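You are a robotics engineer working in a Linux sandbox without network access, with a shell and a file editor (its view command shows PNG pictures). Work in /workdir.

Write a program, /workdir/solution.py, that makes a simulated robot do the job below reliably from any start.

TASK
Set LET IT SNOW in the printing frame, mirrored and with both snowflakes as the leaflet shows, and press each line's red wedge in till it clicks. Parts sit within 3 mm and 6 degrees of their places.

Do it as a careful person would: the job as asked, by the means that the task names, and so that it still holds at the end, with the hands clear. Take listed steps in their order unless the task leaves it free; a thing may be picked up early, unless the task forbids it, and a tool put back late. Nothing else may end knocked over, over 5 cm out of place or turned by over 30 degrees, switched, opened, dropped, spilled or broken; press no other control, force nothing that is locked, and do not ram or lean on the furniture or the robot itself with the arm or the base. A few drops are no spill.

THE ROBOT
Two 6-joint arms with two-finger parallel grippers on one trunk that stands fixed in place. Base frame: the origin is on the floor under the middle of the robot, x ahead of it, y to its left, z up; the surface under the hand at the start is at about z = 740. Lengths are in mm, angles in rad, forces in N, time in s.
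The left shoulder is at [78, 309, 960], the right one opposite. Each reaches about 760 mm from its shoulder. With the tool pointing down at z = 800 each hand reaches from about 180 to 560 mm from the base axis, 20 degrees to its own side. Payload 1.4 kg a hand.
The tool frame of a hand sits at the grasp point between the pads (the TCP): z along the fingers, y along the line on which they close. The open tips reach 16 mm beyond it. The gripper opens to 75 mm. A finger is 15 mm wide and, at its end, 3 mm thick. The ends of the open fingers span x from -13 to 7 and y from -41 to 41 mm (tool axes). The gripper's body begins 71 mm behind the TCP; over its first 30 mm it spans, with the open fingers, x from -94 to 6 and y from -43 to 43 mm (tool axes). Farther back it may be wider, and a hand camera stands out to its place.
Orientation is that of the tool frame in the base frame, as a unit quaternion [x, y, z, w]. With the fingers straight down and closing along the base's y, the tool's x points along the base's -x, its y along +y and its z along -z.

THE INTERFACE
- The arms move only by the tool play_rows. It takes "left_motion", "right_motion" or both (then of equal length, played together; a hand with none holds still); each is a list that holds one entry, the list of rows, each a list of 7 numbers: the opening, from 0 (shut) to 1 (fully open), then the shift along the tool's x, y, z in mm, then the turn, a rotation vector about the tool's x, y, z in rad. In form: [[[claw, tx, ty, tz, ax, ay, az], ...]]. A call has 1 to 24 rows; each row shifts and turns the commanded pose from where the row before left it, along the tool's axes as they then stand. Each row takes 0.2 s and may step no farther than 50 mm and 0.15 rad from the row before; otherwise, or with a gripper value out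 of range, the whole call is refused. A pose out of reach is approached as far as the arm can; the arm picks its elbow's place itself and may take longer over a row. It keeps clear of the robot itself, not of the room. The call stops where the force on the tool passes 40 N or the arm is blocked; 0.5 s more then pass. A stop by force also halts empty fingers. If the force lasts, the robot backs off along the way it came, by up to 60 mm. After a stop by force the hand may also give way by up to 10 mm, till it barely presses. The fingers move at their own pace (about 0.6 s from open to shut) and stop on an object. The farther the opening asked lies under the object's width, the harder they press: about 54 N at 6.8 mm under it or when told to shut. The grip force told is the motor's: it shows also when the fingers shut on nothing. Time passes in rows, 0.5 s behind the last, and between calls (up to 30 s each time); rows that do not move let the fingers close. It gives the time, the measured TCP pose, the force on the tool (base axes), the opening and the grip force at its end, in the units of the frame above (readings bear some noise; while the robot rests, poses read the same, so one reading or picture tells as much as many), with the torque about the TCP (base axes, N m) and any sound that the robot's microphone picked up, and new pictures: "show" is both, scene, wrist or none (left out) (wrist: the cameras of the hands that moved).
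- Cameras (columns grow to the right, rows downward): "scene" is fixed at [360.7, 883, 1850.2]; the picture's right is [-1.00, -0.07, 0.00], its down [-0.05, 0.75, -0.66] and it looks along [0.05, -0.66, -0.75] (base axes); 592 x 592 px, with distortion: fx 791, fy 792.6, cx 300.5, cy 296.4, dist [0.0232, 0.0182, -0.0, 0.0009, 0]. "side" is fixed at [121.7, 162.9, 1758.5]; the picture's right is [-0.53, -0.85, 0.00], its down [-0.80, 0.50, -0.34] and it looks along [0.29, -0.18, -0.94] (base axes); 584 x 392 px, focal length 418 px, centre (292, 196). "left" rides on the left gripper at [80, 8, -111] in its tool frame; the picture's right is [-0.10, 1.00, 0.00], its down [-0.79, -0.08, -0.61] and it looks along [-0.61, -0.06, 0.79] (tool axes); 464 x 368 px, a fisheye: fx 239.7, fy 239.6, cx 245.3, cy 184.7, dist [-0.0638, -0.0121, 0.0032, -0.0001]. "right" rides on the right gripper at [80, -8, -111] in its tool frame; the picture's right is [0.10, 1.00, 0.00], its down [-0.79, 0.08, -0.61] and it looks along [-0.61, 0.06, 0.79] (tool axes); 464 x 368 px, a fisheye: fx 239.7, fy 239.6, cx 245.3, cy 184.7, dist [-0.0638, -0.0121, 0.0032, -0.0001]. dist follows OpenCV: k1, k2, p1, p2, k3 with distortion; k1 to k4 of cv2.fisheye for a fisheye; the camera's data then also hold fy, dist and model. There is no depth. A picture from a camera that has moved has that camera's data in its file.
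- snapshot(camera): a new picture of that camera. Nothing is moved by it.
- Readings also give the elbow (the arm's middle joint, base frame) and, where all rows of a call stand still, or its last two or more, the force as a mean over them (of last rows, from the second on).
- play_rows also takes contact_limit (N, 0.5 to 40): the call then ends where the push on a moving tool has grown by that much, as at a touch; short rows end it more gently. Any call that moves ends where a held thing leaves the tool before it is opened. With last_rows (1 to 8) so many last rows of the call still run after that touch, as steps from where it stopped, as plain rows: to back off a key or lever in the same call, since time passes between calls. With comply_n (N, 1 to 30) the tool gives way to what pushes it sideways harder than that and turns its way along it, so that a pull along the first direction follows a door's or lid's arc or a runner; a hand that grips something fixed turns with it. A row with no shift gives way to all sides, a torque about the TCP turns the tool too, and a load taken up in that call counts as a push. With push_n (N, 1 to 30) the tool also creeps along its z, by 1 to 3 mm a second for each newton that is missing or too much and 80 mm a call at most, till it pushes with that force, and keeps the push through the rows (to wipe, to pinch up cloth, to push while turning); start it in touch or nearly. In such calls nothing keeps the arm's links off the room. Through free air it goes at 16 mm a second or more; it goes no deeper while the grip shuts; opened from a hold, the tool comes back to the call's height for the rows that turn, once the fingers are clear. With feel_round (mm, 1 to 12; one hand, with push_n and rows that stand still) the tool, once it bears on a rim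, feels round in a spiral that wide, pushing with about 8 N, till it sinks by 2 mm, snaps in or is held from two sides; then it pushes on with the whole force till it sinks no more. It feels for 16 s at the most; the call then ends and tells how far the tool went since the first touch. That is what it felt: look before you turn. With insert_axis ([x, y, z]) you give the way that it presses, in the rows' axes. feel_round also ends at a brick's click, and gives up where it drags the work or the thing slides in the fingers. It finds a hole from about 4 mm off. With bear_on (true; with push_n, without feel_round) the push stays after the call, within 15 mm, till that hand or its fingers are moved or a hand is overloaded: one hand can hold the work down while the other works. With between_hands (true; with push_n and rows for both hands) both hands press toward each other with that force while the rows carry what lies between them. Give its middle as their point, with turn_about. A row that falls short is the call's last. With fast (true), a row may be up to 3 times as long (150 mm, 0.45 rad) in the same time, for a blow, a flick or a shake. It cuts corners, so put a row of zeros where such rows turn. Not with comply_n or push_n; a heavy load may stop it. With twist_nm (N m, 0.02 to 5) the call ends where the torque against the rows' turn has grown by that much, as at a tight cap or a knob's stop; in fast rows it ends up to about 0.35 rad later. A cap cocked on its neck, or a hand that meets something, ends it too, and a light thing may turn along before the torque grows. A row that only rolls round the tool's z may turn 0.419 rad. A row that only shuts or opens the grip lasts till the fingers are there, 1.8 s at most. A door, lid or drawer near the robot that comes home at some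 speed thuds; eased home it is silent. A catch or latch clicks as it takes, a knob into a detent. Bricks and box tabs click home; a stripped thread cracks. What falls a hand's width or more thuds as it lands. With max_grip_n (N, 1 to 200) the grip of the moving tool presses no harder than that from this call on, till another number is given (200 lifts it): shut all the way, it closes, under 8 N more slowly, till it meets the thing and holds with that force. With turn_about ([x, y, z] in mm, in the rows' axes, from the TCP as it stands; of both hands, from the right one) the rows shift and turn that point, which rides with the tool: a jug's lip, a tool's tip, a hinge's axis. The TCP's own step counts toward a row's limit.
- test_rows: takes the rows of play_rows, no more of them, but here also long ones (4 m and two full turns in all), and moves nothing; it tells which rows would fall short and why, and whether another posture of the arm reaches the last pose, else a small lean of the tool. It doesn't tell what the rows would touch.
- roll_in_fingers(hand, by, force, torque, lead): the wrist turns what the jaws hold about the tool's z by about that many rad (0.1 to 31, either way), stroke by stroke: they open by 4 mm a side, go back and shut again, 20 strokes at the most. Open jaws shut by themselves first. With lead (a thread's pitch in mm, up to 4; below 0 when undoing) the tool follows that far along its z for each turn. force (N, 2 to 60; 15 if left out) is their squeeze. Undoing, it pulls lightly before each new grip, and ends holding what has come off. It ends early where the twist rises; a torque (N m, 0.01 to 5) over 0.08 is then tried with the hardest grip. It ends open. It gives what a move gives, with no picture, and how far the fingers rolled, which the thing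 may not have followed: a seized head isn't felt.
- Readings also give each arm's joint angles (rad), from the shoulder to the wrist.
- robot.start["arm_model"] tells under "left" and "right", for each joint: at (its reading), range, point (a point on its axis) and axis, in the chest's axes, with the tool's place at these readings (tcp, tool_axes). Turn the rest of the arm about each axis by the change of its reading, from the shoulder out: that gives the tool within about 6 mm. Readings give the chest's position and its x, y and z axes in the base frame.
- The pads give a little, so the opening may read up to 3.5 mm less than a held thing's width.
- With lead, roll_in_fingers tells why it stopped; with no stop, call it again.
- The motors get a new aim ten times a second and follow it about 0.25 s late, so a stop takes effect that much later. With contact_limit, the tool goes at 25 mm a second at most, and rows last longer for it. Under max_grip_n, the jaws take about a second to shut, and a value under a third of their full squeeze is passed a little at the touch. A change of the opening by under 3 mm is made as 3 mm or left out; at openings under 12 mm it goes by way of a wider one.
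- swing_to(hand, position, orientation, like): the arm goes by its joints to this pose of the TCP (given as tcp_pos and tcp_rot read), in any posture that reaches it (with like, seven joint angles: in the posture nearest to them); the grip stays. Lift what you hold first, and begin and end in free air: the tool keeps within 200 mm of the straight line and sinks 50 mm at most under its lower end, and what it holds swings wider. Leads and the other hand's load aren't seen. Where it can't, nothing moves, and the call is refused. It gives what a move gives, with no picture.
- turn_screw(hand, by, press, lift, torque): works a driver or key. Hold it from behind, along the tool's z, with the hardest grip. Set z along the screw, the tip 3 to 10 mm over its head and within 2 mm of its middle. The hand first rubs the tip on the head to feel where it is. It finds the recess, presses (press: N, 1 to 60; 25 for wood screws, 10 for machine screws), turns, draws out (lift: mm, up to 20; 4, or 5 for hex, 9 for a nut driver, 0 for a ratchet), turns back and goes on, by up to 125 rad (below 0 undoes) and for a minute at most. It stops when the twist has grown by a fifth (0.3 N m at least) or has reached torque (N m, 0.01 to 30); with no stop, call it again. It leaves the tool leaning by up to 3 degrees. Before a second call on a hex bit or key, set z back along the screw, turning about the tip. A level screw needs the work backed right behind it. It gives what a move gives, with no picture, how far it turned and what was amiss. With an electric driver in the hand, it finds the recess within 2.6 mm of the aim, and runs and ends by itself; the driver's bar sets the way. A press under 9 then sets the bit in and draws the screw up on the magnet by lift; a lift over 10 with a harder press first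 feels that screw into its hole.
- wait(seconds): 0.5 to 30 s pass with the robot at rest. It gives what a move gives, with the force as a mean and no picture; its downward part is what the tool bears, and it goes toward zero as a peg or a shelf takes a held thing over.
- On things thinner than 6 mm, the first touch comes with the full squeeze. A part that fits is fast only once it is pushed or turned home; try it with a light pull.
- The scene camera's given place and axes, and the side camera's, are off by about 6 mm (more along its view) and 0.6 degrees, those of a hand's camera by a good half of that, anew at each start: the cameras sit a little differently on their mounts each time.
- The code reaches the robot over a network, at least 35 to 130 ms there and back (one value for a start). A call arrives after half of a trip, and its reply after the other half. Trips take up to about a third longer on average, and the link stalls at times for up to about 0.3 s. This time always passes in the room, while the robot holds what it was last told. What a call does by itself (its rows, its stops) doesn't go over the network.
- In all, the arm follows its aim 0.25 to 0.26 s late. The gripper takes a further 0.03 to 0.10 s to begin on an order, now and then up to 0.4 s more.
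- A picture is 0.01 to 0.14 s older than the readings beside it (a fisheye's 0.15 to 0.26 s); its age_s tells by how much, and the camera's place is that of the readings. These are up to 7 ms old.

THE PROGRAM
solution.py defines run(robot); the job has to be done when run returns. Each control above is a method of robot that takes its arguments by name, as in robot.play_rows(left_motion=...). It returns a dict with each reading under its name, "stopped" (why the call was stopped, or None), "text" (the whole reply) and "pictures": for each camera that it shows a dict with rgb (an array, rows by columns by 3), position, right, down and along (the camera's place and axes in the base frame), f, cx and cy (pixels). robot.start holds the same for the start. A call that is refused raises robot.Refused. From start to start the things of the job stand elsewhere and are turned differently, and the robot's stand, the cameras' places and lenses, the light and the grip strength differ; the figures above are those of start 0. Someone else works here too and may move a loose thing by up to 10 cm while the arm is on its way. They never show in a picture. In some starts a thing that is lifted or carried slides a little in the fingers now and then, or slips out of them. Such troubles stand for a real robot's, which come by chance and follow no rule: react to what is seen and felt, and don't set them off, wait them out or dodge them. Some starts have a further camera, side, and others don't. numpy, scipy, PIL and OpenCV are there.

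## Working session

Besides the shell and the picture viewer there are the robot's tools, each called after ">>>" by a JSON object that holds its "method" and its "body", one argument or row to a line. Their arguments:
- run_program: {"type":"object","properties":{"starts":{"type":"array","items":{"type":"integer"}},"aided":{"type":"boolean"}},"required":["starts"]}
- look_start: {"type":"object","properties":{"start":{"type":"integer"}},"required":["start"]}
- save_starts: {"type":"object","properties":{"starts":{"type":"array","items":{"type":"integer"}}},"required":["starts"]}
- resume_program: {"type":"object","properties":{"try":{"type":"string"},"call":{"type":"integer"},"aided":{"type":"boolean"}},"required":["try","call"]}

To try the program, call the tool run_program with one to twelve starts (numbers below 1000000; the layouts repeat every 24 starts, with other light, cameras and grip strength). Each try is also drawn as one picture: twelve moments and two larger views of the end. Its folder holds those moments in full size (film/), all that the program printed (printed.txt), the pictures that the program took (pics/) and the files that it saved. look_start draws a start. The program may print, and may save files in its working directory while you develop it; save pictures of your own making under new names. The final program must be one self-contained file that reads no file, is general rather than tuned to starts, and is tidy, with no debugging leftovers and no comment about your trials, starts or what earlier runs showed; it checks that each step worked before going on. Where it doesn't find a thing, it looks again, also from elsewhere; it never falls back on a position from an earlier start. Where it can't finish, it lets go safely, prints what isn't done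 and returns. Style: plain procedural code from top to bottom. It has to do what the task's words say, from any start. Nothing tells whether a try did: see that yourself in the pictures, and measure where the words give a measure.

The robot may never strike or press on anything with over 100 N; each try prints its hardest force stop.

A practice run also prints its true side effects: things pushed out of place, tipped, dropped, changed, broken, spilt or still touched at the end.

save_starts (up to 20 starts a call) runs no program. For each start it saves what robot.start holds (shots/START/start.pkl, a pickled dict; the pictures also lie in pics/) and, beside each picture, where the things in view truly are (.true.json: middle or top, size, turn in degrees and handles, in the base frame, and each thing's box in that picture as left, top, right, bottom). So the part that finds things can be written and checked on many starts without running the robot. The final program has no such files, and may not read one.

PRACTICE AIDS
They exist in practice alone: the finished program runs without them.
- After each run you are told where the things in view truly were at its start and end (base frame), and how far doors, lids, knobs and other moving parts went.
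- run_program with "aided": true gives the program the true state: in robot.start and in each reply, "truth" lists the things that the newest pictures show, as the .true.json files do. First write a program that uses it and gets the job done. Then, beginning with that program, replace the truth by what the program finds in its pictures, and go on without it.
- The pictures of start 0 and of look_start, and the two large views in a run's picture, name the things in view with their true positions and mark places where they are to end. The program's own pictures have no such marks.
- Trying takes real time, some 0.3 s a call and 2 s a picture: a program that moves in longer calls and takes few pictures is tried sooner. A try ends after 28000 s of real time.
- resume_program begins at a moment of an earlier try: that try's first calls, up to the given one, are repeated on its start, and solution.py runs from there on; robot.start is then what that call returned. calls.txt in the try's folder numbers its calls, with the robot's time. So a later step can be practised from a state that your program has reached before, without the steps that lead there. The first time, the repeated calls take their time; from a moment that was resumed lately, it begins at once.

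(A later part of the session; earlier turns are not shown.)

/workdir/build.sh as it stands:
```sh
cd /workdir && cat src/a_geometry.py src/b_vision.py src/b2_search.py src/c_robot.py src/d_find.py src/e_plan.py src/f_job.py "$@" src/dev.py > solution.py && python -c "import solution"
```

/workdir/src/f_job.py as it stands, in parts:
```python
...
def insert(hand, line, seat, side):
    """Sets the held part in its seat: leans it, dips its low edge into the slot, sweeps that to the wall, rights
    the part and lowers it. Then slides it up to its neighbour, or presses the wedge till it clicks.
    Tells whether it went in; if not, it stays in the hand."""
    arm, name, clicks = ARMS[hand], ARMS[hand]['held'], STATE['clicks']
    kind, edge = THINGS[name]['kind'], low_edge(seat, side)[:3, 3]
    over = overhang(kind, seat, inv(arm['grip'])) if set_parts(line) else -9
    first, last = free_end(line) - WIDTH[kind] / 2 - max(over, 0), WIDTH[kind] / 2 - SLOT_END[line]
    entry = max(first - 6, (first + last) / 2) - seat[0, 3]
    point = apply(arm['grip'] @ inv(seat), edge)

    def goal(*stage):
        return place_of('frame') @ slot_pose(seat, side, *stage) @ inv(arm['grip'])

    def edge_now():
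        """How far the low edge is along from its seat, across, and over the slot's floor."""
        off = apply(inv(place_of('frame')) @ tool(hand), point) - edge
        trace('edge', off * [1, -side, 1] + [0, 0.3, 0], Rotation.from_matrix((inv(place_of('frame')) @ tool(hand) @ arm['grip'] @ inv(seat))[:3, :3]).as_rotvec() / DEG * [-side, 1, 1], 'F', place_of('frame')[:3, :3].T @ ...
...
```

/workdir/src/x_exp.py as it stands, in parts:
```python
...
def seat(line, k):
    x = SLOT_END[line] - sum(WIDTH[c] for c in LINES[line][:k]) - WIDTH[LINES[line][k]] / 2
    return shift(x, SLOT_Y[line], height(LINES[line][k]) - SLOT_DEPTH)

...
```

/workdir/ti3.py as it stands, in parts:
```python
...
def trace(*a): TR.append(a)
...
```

```bash
cd /workdir; ls runs/016_start29; d=runs/016_start29; awk -F'[][]' '$2>=250 && $2<=277' $d/trace.txt | cut -c1-130; cat $d/printed.txt | head -5; tail -3 $d/calls.txt
```

```text
calls.txt
film
film.png
log.pkl
pics
printed.txt
solution.py
trace.txt
wall.pkl
[250] part #17 0.74 (0.02, (0.3), ([ 0.5 , -0.25, -0.57,  0.47,  0.24,  0.07]))
[250] pick off [-0.26 -0.48  0.06 -0.37  0.26  0.12]
[251] width 22.9 [-0.23  0.    0.05  0.    0.26  0.  ]
[252] --- deliver 0.2 1
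[255] insert # over -0.7 entry -3.6 tilt 10 [0.7  0.8  1.3  0.82 0.   0.69]
[255] find frame [(0.91)] ((1.9), ([-0.38, -2.02,  1.51, -0.1 , -0.28, -0.06]))
[255] plate frame ((0.91), (1.0), ([-0.36, -2.05,  1.37, -0.19, -0.17, -0.11]))
[255] part #17 0.8 (0.15, (1.8), ([-1.18,  0.35,  1.48,  0.3 ,  0.42,  0.36]))
[257] plate frame ((0.89), (3.9), ([ 1.61,  1.34,  0.35,  0.03, -0.16,  0.18]))
[259] plate frame ((0.89), (0.3), ([-0.21, -0.  , -0.05,  0.05, -0.06, -0.02]))
[259] part #17 0.56 (0.12, (0.8), ([ 1.  ,  0.3 , -0.81,  0.01,  1.25,  0.25]))
[259] edge [-4.39  5.53 15.88] [ 8.29 -0.16 -0.12] F [ 1.24 -1.08  0.6 ]
[260] edge [-5.91  3.25 11.27] [ 7.73  0.33 -0.1 ] F [ 0.73 -0.06  2.9 ]
[260] RETRY
[265] find frame [(0.89)] ((1.0), ([-0.1 , -1.52,  0.49, -0.24, -0.11, -0.11]))
[265] plate frame ((0.89), (0.6), ([-0.1 , -1.51,  0.53, -0.2 , -0.08, -0.11]))
[265] part _5 0.8 (0.12, (1.4), ([-3.05,  0.03,  0.18, -0.33, -0.02, -0.08]))
[265] part E8 0.65 (0.08, (2.4), ([-0.41, -0.32,  0.48, -0.25,  0.49,  0.06]))
[265] part I9 0.69 (0.07, (1.3), ([ 0.09, -0.02,  0.36, -0.57, -0.33, -0.29]))
[265] part T11 0.71 (0.06, (3.1), ([ 0.15,  0.11,  0.6 ,  0.22, -0.69, -0.45]))
[265] part T13 0.72 (0.05, (2.0), ([-0.21, -0.13,  0.33,  0.7 , -0.26,  0.8 ]))
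[265] part L16 0.8 (0.04, (3.6), ([-0.43, -0.39,  0.53, -0.89,  0.36,  0.09]))
[265] --- deliver 1.5 -1
[268] insert # over -0.7 entry -3.5 tilt 10 [0.62 1.02 0.87 1.21 0.22 0.73]
[268] find frame [(0.86)] ((0.5), ([ 0.78, -0.48,  0.82,  0.01, -0.22, -0.03]))
[268] plate frame ((0.86), (0.4), ([ 0.78, -0.46,  0.83, -0.05, -0.21, -0.03]))
[268] part #17 0.82 (0.05, (0.8), ([-0.83,  0.03,  1.07, -0.33,  0.28,  0.17]))
[270] plate frame ((0.85), (0.8), ([ 0.48,  0.48,  0.21,  0.06, -0.13,  0.04]))
[272] plate frame ((0.86), (1.0), ([ 0.55,  0.44,  0.18,  0.05, -0.13,  0.09]))
[272] part #17 0.55 (0.09, (0.5), ([ 1.  ,  0.05, -0.9 ,  0.03,  0.76,  0.24]))
[272] edge [-3.52  4.44 15.03] [7.9  0.06 0.09] F [ 2.7  2.2 -0.6]
[273] edge [-4.48  4.81  8.51] [8.16 0.3  0.01] F [0.08 0.9  2.3 ]
[275] plate frame ((0.87), (1.1), ([-0.03, -0.18, -0.85,  0.09, -0.11,  0.04]))
[275] edge [-2.63 -0.26  1.63] [-0.1  -0.26 -0.12] F [0.69 1.39 3.  ]
[276] edge [-2.17  1.1  -0.02] [ 0.24 -0.33  0.05] F [2.56 2.54 9.4 ]
[277] REPLY None ['heard: snap']
[277] edge [-1.23  2.63 -1.25] [ 0.42 -0.31  0.12] F [ 0.51  0.51 13.3 ]
calls 518 cpu 128 {'snapshot': 118, 'test_rows': 27, 'play_rows': 503}
516 894.8 s play_rows
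517 900.2 s play_rows
518 901.1 s play_rows
```

```bash
cd /workdir; python - <<'E'
def sub(path, a, b):
    s=open(path).read(); assert s.count(a)==1, (path, a, s.count(a)); open(path,'w').write(s.replace(a,b))
sub('src/f_job.py', "    entry = max(first - 6, (first + last) / 2) - seat[0, 3]\n", "    entry = max(first - 6, (first + last) / 2, last - 1) - seat[0, 3]\n")
E
bash build.sh; df -h /workdir | tail -1; du -sh runs
```

```text
/dev/vda        252G  3.0G   79G   4% /
1.4G	runs
```

>>> {"method": "run_program", "body": {
  "starts": [28,35,25,27,30,31,33,34,36,38,39,40]
}}

```text
start 28: the program ran to its end; ended at 943 s after 539 calls; force stops 0; side effects: none; picture: runs/017_start28/film.png
truly, at the start (base frame, mm): printing frame middle [498.0, -335.0, 748.0], turned 33.0 degrees; letter l block middle [328.0, -457.0, 756.0], turned -126.0 degrees; letter e block middle [698.0, -142.0, 756.0], turned 30.0 degrees; letter t block middle [213.0, -516.0, 756.0], turned -123.0 degrees; blank space block middle [616.0, -117.0, 754.0], turned -146.0 degrees; letter i block middle [779.0, -167.0, 756.0], turned -55.0 degrees; letter t block middle [244.0, -469.0, 756.0], turned -121.0 degrees; snowflake block middle [650.0, -172.0, 756.0], turned -150.0 degrees; letter s block middle [351.0, -539.0, 756.0], turned 54.0 degrees; letter n block middle [745.0, -113.0, 756.0], turned -151.0 degrees; letter o block middle [274.0, -422.0, 756.0], turned -124.0 degrees; letter w block middle [731.0, -197.0, 756.0], turned -58.0 degrees; snowflake block middle [297.0, -504.0, 756.0], turned -121.0 degrees; locking wedge middle [320.0, -586.0, 754.0], turned -123.0 degrees; locking wedge middle [664.0, -88.0, 754.0], turned -148.0 degrees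; shallow type tray middle [297.0, -504.0, 744.0], turned -123.0 degrees
truly, at the end (base frame, mm): printing frame middle [498.0, -335.0, 748.0], turned 33.0 degrees; letter l block middle [525.0, -289.0, 758.0], turned 33.0 degrees; letter e block middle [511.0, -298.0, 758.0], turned 33.0 degrees; letter t block middle [460.0, -332.0, 758.0], turned 33.0 degrees; blank space block middle [483.0, -316.0, 756.0], turned -147.0 degrees; letter i block middle [473.0, -323.0, 758.0], turned -147.0 degrees; letter t block middle [496.0, -308.0, 758.0], turned 33.0 degrees; snowflake block middle [562.0, -322.0, 758.0], turned -147.0 degrees; letter s block middle [546.0, -333.0, 758.0], turned 33.0 degrees; letter n block middle [530.0, -343.0, 758.0], turned -147.0 degrees; letter o block middle [514.0, -353.0, 758.0], turned -147.0 degrees; letter w block middle [494.0, -366.0, 758.0], turned 33.0 degrees; snowflake block middle [474.0, -379.0, 758.0], turned -148.0 degrees; locking wedge middle [445.0, -341.0, 756.0], turned 33.0 degrees; locking wedge middle [457.0, -390.0, 756.0], turned -147.0 degrees; letter h block middle [381.0, -492.0, 756.0], turned -123.0 degrees
calls 539 cpu 156 {'test_rows': 47, 'play_rows': 541, 'snapshot': 168}

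start 35: the program ran to its end; ended at 975 s after 581 calls; force stops 0; side effects: none; picture: runs/017_start35/film.png
truly, at the start (base frame, mm): printing frame middle [384.0, -220.0, 748.0], turned 105.0 degrees; letter l block middle [332.0, -407.0, 756.0], turned -146.0 degrees; letter e block middle [620.0, -88.0, 756.0], turned 27.0 degrees; letter t block middle [204.0, -422.0, 756.0], turned -143.0 degrees; blank space block middle [540.0, -59.0, 754.0], turned -149.0 degrees; letter i block middle [700.0, -116.0, 756.0], turned -58.0 degrees; letter t block middle [249.0, -389.0, 756.0], turned -141.0 degrees; snowflake block middle [571.0, -115.0, 756.0], turned -153.0 degrees; letter s block middle [325.0, -492.0, 756.0], turned 34.0 degrees; letter n block middle [669.0, -60.0, 756.0], turned -154.0 degrees; letter o block middle [294.0, -355.0, 756.0], turned -145.0 degrees; letter w block middle [651.0, -144.0, 756.0], turned -60.0 degrees; snowflake block middle [287.0, -440.0, 756.0], turned -141.0 degrees; locking wedge middle [280.0, -525.0, 754.0], turned -143.0 degrees; locking wedge middle [589.0, -32.0, 754.0], turned -151.0 degrees; shallow type tray middle [287.0, -440.0, 744.0], turned -143.0 degrees
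truly, at the end (base frame, mm): printing frame middle [384.0, -220.0, 748.0], turned 105.0 degrees; letter l block middle [349.0, -180.0, 758.0], turned 105.0 degrees; letter e block middle [353.0, -196.0, 758.0], turned 105.0 degrees; letter t block middle [369.0, -255.0, 758.0], turned 104.0 degrees; blank space block middle [362.0, -228.0, 756.0], turned 105.0 degrees; letter i block middle [365.0, -241.0, 758.0], turned 105.0 degrees; letter t block middle [358.0, -213.0, 758.0], turned 105.0 degrees; snowflake block middle [418.0, -256.0, 758.0], turned 105.0 degrees; letter s block middle [397.0, -174.0, 758.0], turned -75.0 degrees; letter n block middle [402.0, -192.0, 758.0], turned -75.0 degrees; letter o block middle [407.0, -211.0, 758.0], turned 105.0 degrees; letter w block middle [412.0, -233.0, 758.0], turned 105.0 degrees; snowflake block middle [392.0, -155.0, 758.0], turned 105.0 degrees; locking wedge middle [373.0, -272.0, 756.0], turned 105.0 degrees; locking wedge middle [424.0, -275.0, 756.0], turned 105.0 degrees; shallow type tray middle [287.0, -440.0, 744.0], turned -143.0 degrees
calls 581 cpu 146 {'test_rows': 42, 'snapshot': 174, 'play_rows': 587}

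start 25: the program ran to its end; ended at 963 s after 525 calls; force stops 0; side effects: none; picture: runs/017_start25/film.png
truly, at the start (base frame, mm): printing frame middle [485.0, -47.0, 748.0], turned -4.0 degrees; letter l block middle [586.0, -268.0, 756.0], turned -108.0 degrees; letter e block middle [570.0, 145.0, 756.0], turned 92.0 degrees; letter t block middle [495.0, -360.0, 756.0], turned -105.0 degrees; blank space block middle [509.0, 85.0, 754.0], turned -84.0 degrees; letter i block middle [631.0, 205.0, 756.0], turned 6.0 degrees; letter t block middle [509.0, -306.0, 756.0], turned -103.0 degrees; snowflake block middle [573.0, 89.0, 756.0], turned -88.0 degrees; letter s block middle [633.0, -339.0, 756.0], turned 72.0 degrees; letter n block middle [567.0, 201.0, 756.0], turned -89.0 degrees; letter o block middle [524.0, -252.0, 756.0], turned -106.0 degrees; letter w block middle [634.0, 149.0, 756.0], turned 4.0 degrees; snowflake block middle [571.0, -322.0, 756.0], turned -103.0 degrees; locking wedge middle [618.0, -393.0, 754.0], turned -105.0 degrees; locking wedge middle [506.0, 141.0, 754.0], turned -87.0 degrees; snowman hat middle [455.0, 555.0, 746.0], turned -90.0 degrees
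truly, at the end (base frame, mm): printing frame middle [485.0, -47.0, 748.0], turned -4.0 degrees; letter l block middle [533.0, -25.0, 758.0], turned -4.0 degrees; letter e block middle [517.0, -25.0, 758.0], turned -4.0 degrees; letter t block middle [499.0, -24.0, 758.0], turned -5.0 degrees; blank space block middle [424.0, -158.0, 750.0], turned -179.0 degrees; letter i block middle [631.0, 205.0, 756.0], turned 6.0 degrees; letter t block middle [509.0, -306.0, 756.0], turned -103.0 degrees; snowflake block middle [573.0, 89.0, 756.0], turned -88.0 degrees; letter s block middle [633.0, -339.0, 756.0], turned 72.0 degrees; letter n block middle [567.0, 201.0, 756.0], turned -89.0 degrees; letter o block middle [524.0, -252.0, 756.0], turned -106.0 degrees; letter w block middle [634.0, 149.0, 756.0], turned 4.0 degrees; snowflake block middle [571.0, -322.0, 756.0], turned -103.0 degrees; locking wedge middle [618.0, -393.0, 754.0], turned -105.0 degrees; locking wedge middle [506.0, 141.0, 754.0], turned -87.0 degrees; snowman hat middle [455.0, 555.0, 746.0], turned -90.0 degrees
Not done: line 1 from place 4 on, and line 2.
calls 525 cpu 248 {'swing_to': 0, 'play_rows': 470, 'snapshot': 149, 'test_rows': 82}

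start 27: the program ran to its end; ended at 847 s after 453 calls; force stops 0; side effects: none; picture: runs/017_start27/film.png
truly, at the start (base frame, mm): printing frame middle [436.0, -10.0, 748.0], turned -17.0 degrees; letter l block middle [423.0, -246.0, 756.0], turned -94.0 degrees; letter e block middle [374.0, 217.0, 756.0], turned 83.0 degrees; letter t block middle [357.0, -357.0, 756.0], turned -91.0 degrees; blank space block middle [304.0, 168.0, 754.0], turned -93.0 degrees; letter i block middle [443.0, 267.0, 756.0], turned -3.0 degrees; letter t block middle [358.0, -301.0, 756.0], turned -89.0 degrees; snowflake block middle [368.0, 161.0, 756.0], turned -97.0 degrees; letter s block middle [486.0, -304.0, 756.0], turned 86.0 degrees; letter n block middle [379.0, 273.0, 756.0], turned -98.0 degrees; letter o block middle [359.0, -245.0, 756.0], turned -92.0 degrees; letter w block middle [437.0, 211.0, 756.0], turned -5.0 degrees; snowflake block middle [422.0, -302.0, 756.0], turned -88.0 degrees; locking wedge middle [485.0, -360.0, 754.0], turned -91.0 degrees; locking wedge middle [310.0, 223.0, 754.0], turned -96.0 degrees; gate post middle [385.0, 485.0, 772.0], turned -90.0 degrees
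truly, at the end (base frame, mm): printing frame middle [436.0, -10.0, 748.0], turned -17.0 degrees; letter l block middle [488.0, -1.0, 758.0], turned -17.0 degrees; letter e block middle [472.0, 4.0, 758.0], turned -17.0 degrees; letter t block middle [414.0, 22.0, 758.0], turned -16.0 degrees; blank space block middle [441.0, 14.0, 756.0], turned -16.0 degrees; letter i block middle [429.0, 17.0, 758.0], turned -16.0 degrees; letter t block middle [455.0, 9.0, 758.0], turned -17.0 degrees; snowflake block middle [386.0, -21.0, 758.0], turned -16.0 degrees; letter s block middle [468.0, -44.0, 758.0], turned 163.0 degrees; letter n block middle [451.0, -39.0, 758.0], turned -17.0 degrees; letter o block middle [432.0, -34.0, 758.0], turned 163.0 degrees; letter w block middle [410.0, -27.0, 758.0], turned -17.0 degrees; snowflake block middle [487.0, -50.0, 758.0], turned 163.0 degrees; locking wedge middle [397.0, 27.0, 756.0], turned -16.0 degrees; locking wedge middle [368.0, -15.0, 756.0], turned -17.0 degrees; shallow type tray middle [422.0, -302.0, 744.0], turned -91.0 degrees
calls 453 cpu 141 {'snapshot': 137, 'play_rows': 497, 'test_rows': 39}

start 30: the program ran to its end; ended at 785 s after 450 calls; force stops 0; side effects: none; picture: runs/017_start30/film.png
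truly, at the start (base frame, mm): printing frame middle [393.0, -16.0, 748.0], turned -169.0 degrees; letter l block middle [469.0, -190.0, 756.0], turned -103.0 degrees; letter e block middle [448.0, 275.0, 756.0], turned 91.0 degrees; letter t block middle [387.0, -289.0, 756.0], turned -99.0 degrees; blank space block middle [387.0, 216.0, 754.0], turned -85.0 degrees; letter i block middle [509.0, 334.0, 756.0], turned 6.0 degrees; letter t block middle [396.0, -234.0, 756.0], turned -97.0 degrees; snowflake block middle [451.0, 219.0, 756.0], turned -89.0 degrees; letter s block middle [523.0, -256.0, 756.0], turned 77.0 degrees; letter n block middle [445.0, 331.0, 756.0], turned -90.0 degrees; letter o block middle [406.0, -179.0, 756.0], turned -101.0 degrees; letter w block middle [512.0, 278.0, 756.0], turned 4.0 degrees; snowflake block middle [459.0, -245.0, 756.0], turned -97.0 degrees; locking wedge middle [513.0, -311.0, 754.0], turned -100.0 degrees; locking wedge middle [384.0, 271.0, 754.0], turned -87.0 degrees; shallow type tray middle [459.0, -245.0, 744.0], turned -100.0 degrees
truly, at the end (base frame, mm): printing frame middle [393.0, -16.0, 748.0], turned -169.0 degrees; letter l block middle [352.0, -49.0, 758.0], turned -169.0 degrees; letter e block middle [368.0, -46.0, 758.0], turned -169.0 degrees; letter t block middle [427.0, -34.0, 758.0], turned -169.0 degrees; blank space block middle [400.0, -40.0, 756.0], turned 11.0 degrees; letter i block middle [412.0, -37.0, 758.0], turned 11.0 degrees; letter t block middle [385.0, -42.0, 758.0], turned -169.0 degrees; snowflake block middle [432.0, 16.0, 758.0], turned 11.0 degrees; letter s block middle [349.0, 0.0, 758.0], turned 11.0 degrees; letter n block middle [367.0, 3.0, 758.0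], turned -169.0 degrees; letter o block middle [386.0, 7.0, 758.0], turned -169.0 degrees; letter w block middle [409.0, 11.0, 758.0], turned -169.0 degrees; snowflake block middle [329.0, -4.0, 758.0], turned -169.0 degrees; locking wedge middle [445.0, -31.0, 756.0], turned -169.0 degrees; locking wedge middle [452.0, 19.0, 756.0], turned -169.0 degrees; gate post middle [435.0, 535.0, 772.0], turned -90.0 degrees
calls 450 cpu 124 {'play_rows': 477, 'snapshot': 133, 'test_rows': 34}

start 31: the program ran to its end; ended at 849 s after 481 calls; force stops 0; side effects: none; picture: runs/017_start31/film.png
truly, at the start (base frame, mm): printing frame middle [430.0, 50.0, 748.0], turned -176.0 degrees; letter l block middle [439.0, -101.0, 756.0], turned -109.0 degrees; letter e block middle [443.0, 328.0, 756.0], turned 120.0 degrees; letter t block middle [346.0, -190.0, 756.0], turned -106.0 degrees; blank space block middle [418.0, 247.0, 754.0], turned -56.0 degrees; letter i block middle [469.0, 409.0, 756.0], turned 34.0 degrees; letter t block middle [362.0, -137.0, 756.0], turned -104.0 degrees; snowflake block middle [472.0, 280.0, 756.0], turned -60.0 degrees; letter s block middle [485.0, -173.0, 756.0], turned 71.0 degrees; letter n block middle [414.0, 375.0, 756.0], turned -61.0 degrees; letter o block middle [378.0, -83.0, 756.0], turned -108.0 degrees; letter w block middle [498.0, 361.0, 756.0], turned 32.0 degrees; snowflake block middle [423.0, -155.0, 756.0], turned -104.0 degrees; locking wedge middle [469.0, -227.0, 754.0], turned -106.0 degrees; locking wedge middle [389.0, 294.0, 754.0], turned -59.0 degrees; shallow type tray middle [423.0, -155.0, 744.0], turned -106.0 degrees
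truly, at the end (base frame, mm): printing frame middle [430.0, 50.0, 748.0], turned -176.0 degrees; letter l block middle [385.0, 22.0, 758.0], turned -176.0 degrees; letter e block middle [402.0, 24.0, 758.0], turned -176.0 degrees; letter t block middle [462.0, 28.0, 758.0], turned -176.0 degrees; blank space block middle [434.0, 26.0, 756.0], turned 4.0 degrees; letter i block middle [447.0, 27.0, 758.0], turned 4.0 degrees; letter t block middle [419.0, 25.0, 758.0], turned -176.0 degrees; snowflake block middle [368.0, 69.0, 758.0], turned 4.0 degrees; letter s block middle [388.0, 70.0, 758.0], turned 4.0 degrees; letter n block middle [406.0, 72.0, 758.0], turned 4.0 degrees; letter o block middle [426.0, 73.0, 758.0], turned 4.0 degrees; letter w block middle [448.0, 75.0, 758.0], turned -176.0 degrees; snowflake block middle [472.0, 77.0, 758.0], turned -176.0 degrees; locking wedge middle [492.0, 79.0, 756.0], turned -176.0 degrees; locking wedge middle [480.0, 29.0, 756.0], turned 5.0 degrees; shallow type tray middle [443.0, 328.0, 744.0], turned -59.0 degrees
calls 481 cpu 132 {'snapshot': 140, 'play_rows': 517, 'test_rows': 34}

start 33: the program ran to its end; ended at 1071 s after 572 calls; force stops 0; side effects: none; picture: runs/017_start33/film.png
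truly, at the start (base frame, mm): printing frame middle [396.0, 77.0, 748.0], turned 104.0 degrees; letter l block middle [533.0, -136.0, 756.0], turned -96.0 degrees; letter e block middle [501.0, 331.0, 756.0], turned 92.0 degrees; letter t block middle [463.0, -245.0, 756.0], turned -93.0 degrees; blank space block middle [441.0, 271.0, 754.0], turned -84.0 degrees; letter i block middle [561.0, 391.0, 756.0], turned 7.0 degrees; letter t block middle [466.0, -189.0, 756.0], turned -91.0 degrees; snowflake block middle [505.0, 275.0, 756.0], turned -88.0 degrees; letter s block middle [594.0, -196.0, 756.0], turned 84.0 degrees; letter n block middle [497.0, 387.0, 756.0], turned -89.0 degrees; letter o block middle [469.0, -133.0, 756.0], turned -95.0 degrees; letter w block middle [565.0, 335.0, 756.0], turned 4.0 degrees; snowflake block middle [530.0, -192.0, 756.0], turned -91.0 degrees; locking wedge middle [590.0, -252.0, 754.0], turned -93.0 degrees; locking wedge middle [437.0, 327.0, 754.0], turned -86.0 degrees; shallow type tray middle [530.0, -192.0, 744.0], turned -93.0 degrees
truly, at the end (base frame, mm): printing frame middle [396.0, 77.0, 748.0], turned 104.0 degrees; letter l block middle [362.0, 117.0, 758.0], turned 104.0 degrees; letter e block middle [366.0, 101.0, 758.0], turned 104.0 degrees; letter t block middle [370.0, 84.0, 758.0], turned 104.0 degrees; blank space block middle [374.0, 69.0, 756.0], turned 104.0 degrees; letter i block middle [376.0, 57.0, 758.0], turned -76.0 degrees; letter t block middle [381.0, 43.0, 758.0], turned 104.0 degrees; snowflake block middle [405.0, 142.0, 758.0], turned 104.0 degrees; letter s block middle [410.0, 123.0, 758.0], turned -76.0 degrees; letter n block middle [414.0, 105.0, 758.0], turned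 104.0 degrees; letter o block middle [419.0, 86.0, 758.0], turned -76.0 degrees; letter w block middle [424.0, 64.0, 758.0], turned 104.0 degrees; snowflake block middle [431.0, 41.0, 758.0], turned -76.0 degrees; locking wedge middle [435.0, 21.0, 756.0], turned 104.0 degrees; locking wedge middle [385.0, 25.0, 756.0], turned 104.0 degrees; shallow type tray middle [501.0, 331.0, 744.0], turned -86.0 degrees
calls 572 cpu 192 {'snapshot': 165, 'test_rows': 53, 'play_rows': 616}

start 34: the program ran to its end; ended at 1029 s after 559 calls; force stops 0; side effects: none; picture: runs/017_start34/film.png
truly, at the start (base frame, mm): printing frame middle [520.0, 28.0, 748.0], turned 37.0 degrees; letter l block middle [486.0, -200.0, 756.0], turned -79.0 degrees; letter e block middle [523.0, 266.0, 756.0], turned 82.0 degrees; letter t block middle [450.0, -324.0, 756.0], turned -76.0 degrees; blank space block middle [454.0, 217.0, 754.0], turned -94.0 degrees; letter i block middle [593.0, 315.0, 756.0], turned -3.0 degrees; letter t block middle [437.0, -269.0, 756.0], turned -74.0 degrees; snowflake block middle [517.0, 210.0, 756.0], turned -98.0 degrees; letter s block middle [561.0, -239.0, 756.0], turned 101.0 degrees; letter n block middle [529.0, 321.0, 756.0], turned -99.0 degrees; letter o block middle [424.0, -215.0, 756.0], turned -78.0 degrees; letter w block middle [587.0, 259.0, 756.0], turned -5.0 degrees; snowflake block middle [499.0, -254.0, 756.0], turned -74.0 degrees; locking wedge middle [574.0, -294.0, 754.0], turned -76.0 degrees; locking wedge middle [460.0, 272.0, 754.0], turned -96.0 degrees; gate post middle [485.0, 535.0, 772.0], turned -90.0 degrees
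truly, at the end (base frame, mm): printing frame middle [520.0, 28.0, 748.0], turned 37.0 degrees; letter l block middle [544.0, 76.0, 758.0], turned 37.0 degrees; letter e block middle [530.0, 66.0, 758.0], turned 37.0 degrees; letter t block middle [482.0, 29.0, 758.0], turned 37.0 degrees; blank space block middle [504.0, 46.0, 756.0], turned 37.0 degrees; letter i block middle [494.0, 38.0, 758.0], turned 37.0 degrees; letter t block middle [517.0, 55.0, 758.0], turned 37.0 degrees; snowflake block middle [499.0, -18.0, 758.0], turned -143.0 degrees; letter s block middle [567.0, 34.0, 758.0], turned -143.0 degrees; letter n block middle [552.0, 23.0, 758.0], turned -143.0 degrees; letter o block middle [537.0, 11.0, 758.0], turned -143.0 degrees; letter w block middle [519.0, -3.0, 758.0], turned 37.0 degrees; snowflake block middle [583.0, 45.0, 758.0], turned 37.0 degrees; locking wedge middle [468.0, 19.0, 756.0], turned 37.0 degrees; locking wedge middle [484.0, -30.0, 756.0], turned -143.0 degrees; gate post middle [485.0, 535.0, 772.0], turned -90.0 degrees
calls 559 cpu 141 {'test_rows': 33, 'play_rows': 614, 'snapshot': 155}

start 36: the program ran to its end; ended at 954 s after 540 calls; force stops 0; side effects: none; picture: runs/017_start36/film.png
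truly, at the start (base frame, mm): printing frame middle [506.0, 14.0, 748.0], turned 105.0 degrees; letter l block middle [467.0, -185.0, 756.0], turned -106.0 degrees; letter e block middle [461.0, 273.0, 756.0], turned 78.0 degrees; letter t block middle [380.0, -280.0, 756.0], turned -102.0 degrees; blank space block middle [388.0, 230.0, 754.0], turned -98.0 degrees; letter i block middle [535.0, 317.0, 756.0], turned -8.0 degrees; letter t block middle [392.0, -225.0, 756.0], turned -100.0 degrees; snowflake block middle [451.0, 218.0, 756.0], turned -102.0 degrees; letter s block middle [517.0, -254.0, 756.0], turned 74.0 degrees; letter n block middle [472.0, 328.0, 756.0], turned -103.0 degrees; letter o block middle [405.0, -171.0, 756.0], turned -104.0 degrees; letter w block middle [524.0, 262.0, 756.0], turned -10.0 degrees; snowflake block middle [455.0, -240.0, 756.0], turned -100.0 degrees; locking wedge middle [505.0, -308.0, 754.0], turned -103.0 degrees; locking wedge middle [399.0, 285.0, 754.0], turned -101.0 degrees; letter a block middle [514.0, 207.0, 756.0], turned -99.0 degrees
truly, at the end (base frame, mm): printing frame middle [506.0, 14.0, 748.0], turned 105.0 degrees; letter l block middle [471.0, 54.0, 758.0], turned 105.0 degrees; letter e block middle [475.0, 38.0, 758.0], turned 105.0 degrees; letter t block middle [491.0, -21.0, 758.0], turned 105.0 degrees; blank space block middle [484.0, 6.0, 756.0], turned 105.0 degrees; letter i block middle [487.0, -6.0, 758.0], turned -75.0 degrees; letter t block middle [480.0, 21.0, 758.0], turned 105.0 degrees; snowflake block middle [514.0, 79.0, 758.0], turned 105.0 degrees; letter s block middle [519.0, 60.0, 758.0], turned -75.0 degrees; letter n block middle [524.0, 42.0, 758.0],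 turned 105.0 degrees; letter o block middle [529.0, 24.0, 758.0], turned 105.0 degrees; letter w block middle [535.0, 1.0, 758.0], turned 105.0 degrees; snowflake block middle [541.0, -22.0, 758.0], turned 105.0 degrees; locking wedge middle [495.0, -38.0, 756.0], turned -75.0 degrees; locking wedge middle [546.0, -41.0, 756.0], turned 104.0 degrees; shallow type tray middle [461.0, 273.0, 744.0], turned -101.0 degrees
calls 540 cpu 116 {'snapshot': 154, 'test_rows': 28, 'play_rows': 593}

start 38: the program ran to its end; ended at 916 s after 500 calls; force stops 0; side effects: none; picture: runs/017_start38/film.png
truly, at the start (base frame, mm): printing frame middle [464.0, 62.0, 748.0], turned 57.0 degrees; letter l block middle [402.0, -132.0, 756.0], turned -101.0 degrees; letter e block middle [442.0, 302.0, 756.0], turned 85.0 degrees; letter t block middle [323.0, -234.0, 756.0], turned -98.0 degrees; blank space block middle [374.0, 250.0, 754.0], turned -91.0 degrees; letter i block middle [509.0, 354.0, 756.0], turned 0.0 degrees; letter t block middle [331.0, -179.0, 756.0], turned -96.0 degrees; snowflake block middle [438.0, 246.0, 756.0], turned -95.0 degrees; letter s block middle [458.0, -196.0, 756.0], turned 79.0 degrees; letter n block middle [445.0, 358.0, 756.0], turned -96.0 degrees; letter o block middle [339.0, -123.0, 756.0], turned -99.0 degrees; letter w block middle [506.0, 298.0, 756.0], turned -3.0 degrees; snowflake block middle [394.0, -188.0, 756.0], turned -95.0 degrees; locking wedge middle [450.0, -252.0, 754.0], turned -98.0 degrees; locking wedge middle [378.0, 306.0, 754.0], turned -93.0 degrees; shallow type tray middle [394.0, -188.0, 744.0], turned -98.0 degrees
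truly, at the end (base frame, mm): printing frame middle [464.0, 62.0, 748.0], turned 57.0 degrees; letter l block middle [469.0, 114.0, 758.0], turned 57.0 degrees; letter e block middle [460.0, 101.0, 758.0], turned 57.0 degrees; letter t block middle [428.0, 50.0, 758.0], turned 57.0 degrees; blank space block middle [443.0, 73.0, 756.0], turned 57.0 degrees; letter i block middle [436.0, 62.0, 758.0], turned -123.0 degrees; letter t block middle [451.0, 86.0, 758.0], turned 57.0 degrees; snowflake block middle [517.0, 100.0, 758.0], turned 57.0 degrees; letter s block middle [506.0, 83.0, 758.0], turned -123.0 degrees; letter n block middle [496.0, 68.0, 758.0], turned 57.0 degrees; letter o block middle [486.0, 52.0, 758.0], turned 57.0 degrees; letter w block middle [473.0, 32.0, 758.0], turned 57.0 degrees; snowflake block middle [461.0, 12.0, 758.0], turned -123.0 degrees; locking wedge middle [450.0, -5.0, 756.0], turned -122.0 degrees; locking wedge middle [418.0, 34.0, 756.0], turned 57.0 degrees; shallow type tray middle [442.0, 302.0, 744.0], turned -93.0 degrees
calls 500 cpu 118 {'test_rows': 29, 'play_rows': 556, 'snapshot': 157}

start 39: the program ran to its end; ended at 936 s after 512 calls; force stops 0; side effects: none; picture: runs/017_start39/film.png
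truly, at the start (base frame, mm): printing frame middle [490.0, 27.0, 748.0], turned 89.0 degrees; letter l block middle [501.0, -180.0, 756.0], turned -100.0 degrees; letter e block middle [574.0, 289.0, 756.0], turned 65.0 degrees; letter t block middle [423.0, -283.0, 756.0], turned -97.0 degrees; blank space block middle [493.0, 263.0, 754.0], turned -111.0 degrees; letter i block middle [655.0, 315.0, 756.0], turned -20.0 degrees; letter t block middle [431.0, -227.0, 756.0], turned -95.0 degrees; snowflake block middle [552.0, 238.0, 756.0], turned -115.0 degrees; letter s block middle [557.0, -244.0, 756.0], turned 80.0 degrees; letter n block middle [596.0, 341.0, 756.0], turned -116.0 degrees; letter o block middle [438.0, -172.0, 756.0], turned -99.0 degrees; letter w block middle [633.0, 264.0, 756.0], turned -23.0 degrees; snowflake block middle [494.0, -235.0, 756.0], turned -95.0 degrees; locking wedge middle [550.0, -299.0, 754.0], turned -97.0 degrees; locking wedge middle [515.0, 315.0, 754.0], turned -113.0 degrees; shallow type tray middle [494.0, -235.0, 744.0], turned -97.0 degrees
truly, at the end (base frame, mm): printing frame middle [490.0, 27.0, 748.0], turned 89.0 degrees; letter l block middle [467.0, 74.0, 758.0], turned 89.0 degrees; letter e block middle [467.0, 58.0, 758.0], turned 89.0 degrees; letter t block middle [466.0, 40.0, 758.0], turned 89.0 degrees; blank space block middle [466.0, 25.0, 756.0], turned 89.0 degrees; letter i block middle [465.0, 12.0, 758.0], turned -91.0 degrees; letter t block middle [465.0, -4.0, 758.0], turned 89.0 degrees; snowflake block middle [515.0, 87.0, 758.0], turned 89.0 degrees; letter s block middle [515.0, 67.0, 758.0], turned 89.0 degrees; letter n block middle [515.0, 49.0, 758.0], turned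 89.0 degrees; letter o block middle [514.0, 29.0, 758.0], turned -91.0 degrees; letter w block middle [513.0, 6.0, 758.0], turned 89.0 degrees; snowflake block middle [513.0, -18.0, 758.0], turned -91.0 degrees; locking wedge middle [465.0, -21.0, 756.0], turned -91.0 degrees; locking wedge middle [513.0, -38.0, 756.0], turned 89.0 degrees; shallow type tray middle [494.0, -235.0, 744.0], turned -97.0 degrees
calls 512 cpu 121 {'test_rows': 27, 'snapshot': 151, 'play_rows': 568}

start 40: the program ran to its end; ended at 927 s after 527 calls; force stops 0; side effects: none; picture: runs/017_start40/film.png
truly, at the start (base frame, mm): printing frame middle [566.0, -56.0, 748.0], turned -180.0 degrees; letter l block middle [471.0, -223.0, 756.0], turned -88.0 degrees; letter e block middle [449.0, 148.0, 756.0], turned 104.0 degrees; letter t block middle [417.0, -341.0, 756.0], turned -85.0 degrees; blank space block middle [402.0, 77.0, 754.0], turned -72.0 degrees; letter i block middle [495.0, 219.0, 756.0], turned 19.0 degrees; letter t block middle [412.0, -285.0, 756.0], turned -83.0 degrees; snowflake block middle [464.0, 94.0, 756.0], turned -76.0 degrees; letter s block middle [540.0, -273.0, 756.0], turned 92.0 degrees; letter n block middle [433.0, 202.0, 756.0], turned -77.0 degrees; letter o block middle [407.0, -229.0, 756.0], turned -86.0 degrees; letter w block middle [510.0, 165.0, 756.0], turned 17.0 degrees; snowflake block middle [476.0, -279.0, 756.0], turned -82.0 degrees; locking wedge middle [545.0, -329.0, 754.0], turned -85.0 degrees; locking wedge middle [387.0, 131.0, 754.0], turned -74.0 degrees; gate post middle [485.0, 435.0, 772.0], turned -90.0 degrees
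truly, at the end (base frame, mm): printing frame middle [566.0, -56.0, 748.0], turned -180.0 degrees; letter l block middle [519.0, -80.0, 758.0], turned -180.0 degrees; letter e block middle [536.0, -80.0, 758.0], turned -180.0 degrees; letter t block middle [596.0, -80.0, 758.0], turned -180.0 degrees; blank space block middle [569.0, -80.0, 756.0], turned -180.0 degrees; letter i block middle [581.0, -80.0, 758.0], turned -180.0 degrees; letter t block middle [553.0, -80.0, 758.0], turned -180.0 degrees; snowflake block middle [610.0, -31.0, 758.0], turned -180.0 degrees; letter s block middle [525.0, -32.0, 758.0], turned -180.0 degrees; letter n block middle [544.0, -32.0, 758.0], turned 0.0 degrees; letter o block middle [563.0, -32.0, 758.0], turned -180.0 degrees; letter w block middle [586.0, -32.0, 758.0], turned -180.0 degrees; snowflake block middle [506.0, -32.0, 758.0], turned -180.0 degrees; locking wedge middle [614.0, -80.0, 756.0], turned 0.0 degrees; locking wedge middle [630.0, -32.0, 756.0], turned 180.0 degrees; gate post middle [485.0, 435.0, 772.0], turned -90.0 degrees
calls 527 cpu 124 {'test_rows': 27, 'snapshot': 147, 'play_rows': 572, 'swing_to': 0}
```

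```bash
cd /workdir; cat > sb.sh <<'E'
for d in runs/$1_*; do echo -n "$d picks $(grep -c '===== pick' $d/trace.txt): "
grep -E "RETRY|STOP|REPLY|SLID|UNSEEN|Trace|Error|dragged|= slide|= back|None None" $d/trace.txt | sed -e 's/===== //' -e 's/  */ /g' -e "s/REPLY None//" -e "s/\['heard: snap'\]/snap/" -e 's/hand would fall short.*/short/' | cut -c1-90 | head -${2:-24} | tr '\n' ';'; echo; done
E
bash sb.sh 017
```

```text
runs/017_start25 picks 13: [201] SLID [-6.22 -1.06 3.72 -0.38 4.32 -0.27];[201] RETRY;[209] SLID [ -3.14 0.65 -4.44 -0.02 -19.8 -0.2 ];[209] RETRY;[217] SLID [10.07 0.49 -2.05 0.27 17.54 0.67];[217] RETRY;[225] SLID [-7.19 -0.83 2.76 -0.28 0.47 -0.22];[225] RETRY;[239] RETRY;[247] SLID [ 5.95 0.94 -3.66 0.62 -2.21 0.28];[247] RETRY;[255] SLID [-1.23 -0.1 6.42 -0.1 2.31 -0.19];[255] RETRY;[263] SLID [ 1.25 -0.36 -0.34 0.21 -9.17 0.07];[263] RETRY;[278] RETRY;[286] SLID [-0.27 0.36 -5.95 -0.01 6.78 -0.17];[286] RETRY;[318] SLID [-2.82 -0.35 5.14 -0.22 -2.13 -0. ];[318] RETRY;[333] RETRY;[341] SLID [ 1.32 0.54 -0.57 0.27 -10.4 0.07];[341] RETRY;[349] SLID [ 1.82 -0.35 -4.2 0.47 15.46 -0.17];
runs/017_start27 picks 15: [242]  snap;[448]  snap;
runs/017_start28 picks 15: [63] slide tray 1 right [-111.35 162.49 0. 0. 0. 15. ] [1.34];[75] dragged 2.9 [ 1. 0.6 -0.2] [ 1.34 -1.79 -0.68 0.09 -0.25 -0.67];[294]  snap;[491]  snap;[495] back tray 1 [175.96 -77.93 -0.25];[525] dragged 2.9 [1.9 0.7 0.1] [-1.08 -0.4 0.71 0.3 0.39 -0.15];[537] back tray 1 [4.12 2.15 0. ];
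runs/017_start30 picks 15: [68] SLID [-0.99 -0.25 -2.2 0.2 -1.68 1.79];[68] RETRY;[245]  snap;[444]  snap;
runs/017_start31 picks 17: [272]  snap;[475]  snap;
runs/017_start33 picks 20: [284]  snap;[566]  snap;
runs/017_start34 picks 19: [253]  snap;[554]  snap;
runs/017_start35 picks 17: [72] slide tray 1 right [-79.77 20.9 0. 0. 0. 0. ] [1.28];[84] dragged 3.2 [1.5 0. 0.5] [ 4.12 -0.87 1.24 -0.22 -0.89 0.03];[253]  ["right short;[305]  snap;[452] RETRY;[464] SLID [ 0.45 0.06 -3.94 -0.09 -0.76 -0.77];[464] RETRY;[533]  snap;[537] back tray 1 [80.17 22.07 -0. ];[567] dragged 3.2 [0.1 0.6 0.1] [-1.34 1.08 0.85 -0.13 -0.14 0.23];[579] back tray 1 [ 9.91 -0.89 0. ];
runs/017_start36 picks 19: [256]  snap;[534]  snap;
runs/017_start38 picks 17: [285]  snap;[495]  snap;
runs/017_start39 picks 17: [282]  snap;[506]  snap;
runs/017_start40 picks 17: [294]  snap;[504] RETRY;[521] REPLY stopped in row 6 (right hand): the arm was blocked; the commanded pose is now ;
```

```bash
cd /workdir && ls && wc -l src/*.py dev.py && cat build.sh && cat sb.sh && bash sb.sh 017
```

```text
body.py
build.sh
er.py
far.py
fitj.py
held.py
jl.py
kin.py
lay.py
lib0.py
mont.py
ov.py
pics
plot.py
prof.py
replay.py
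rp.py
runs
sb.sh
shots
sm.sh
solution.py
src
src_old1
start0
summ.py
t1.py
t10.py
t11.py
t12.py
t13.py
t14.py
t15.py
t16.py
t17.py
t18.py
t2.py
t3.py
t4.py
t5.py
t6.py
t7.py
t8.py
t9.py
tb.py
td.py
ti.py
ti2.py
ti3.py
tp.py
ts.py
ts2.py
ts3.py
tv.py
tw.py
v
view.py
vis0.py
vis1.py
vis2.py
   149 src/a_geometry.py
   129 src/b2_search.py
   412 src/b_vision.py
   424 src/c_robot.py
   212 src/d_find.py
    36 src/dev.py
   210 src/e_plan.py
   390 src/f_job.py
    61 src/x_exp.py
    43 src/x_ins.py
     8 src/x_surv.py
    25 src/x_sys.py
  2099 totalwc: dev.py: No such file or directory
```

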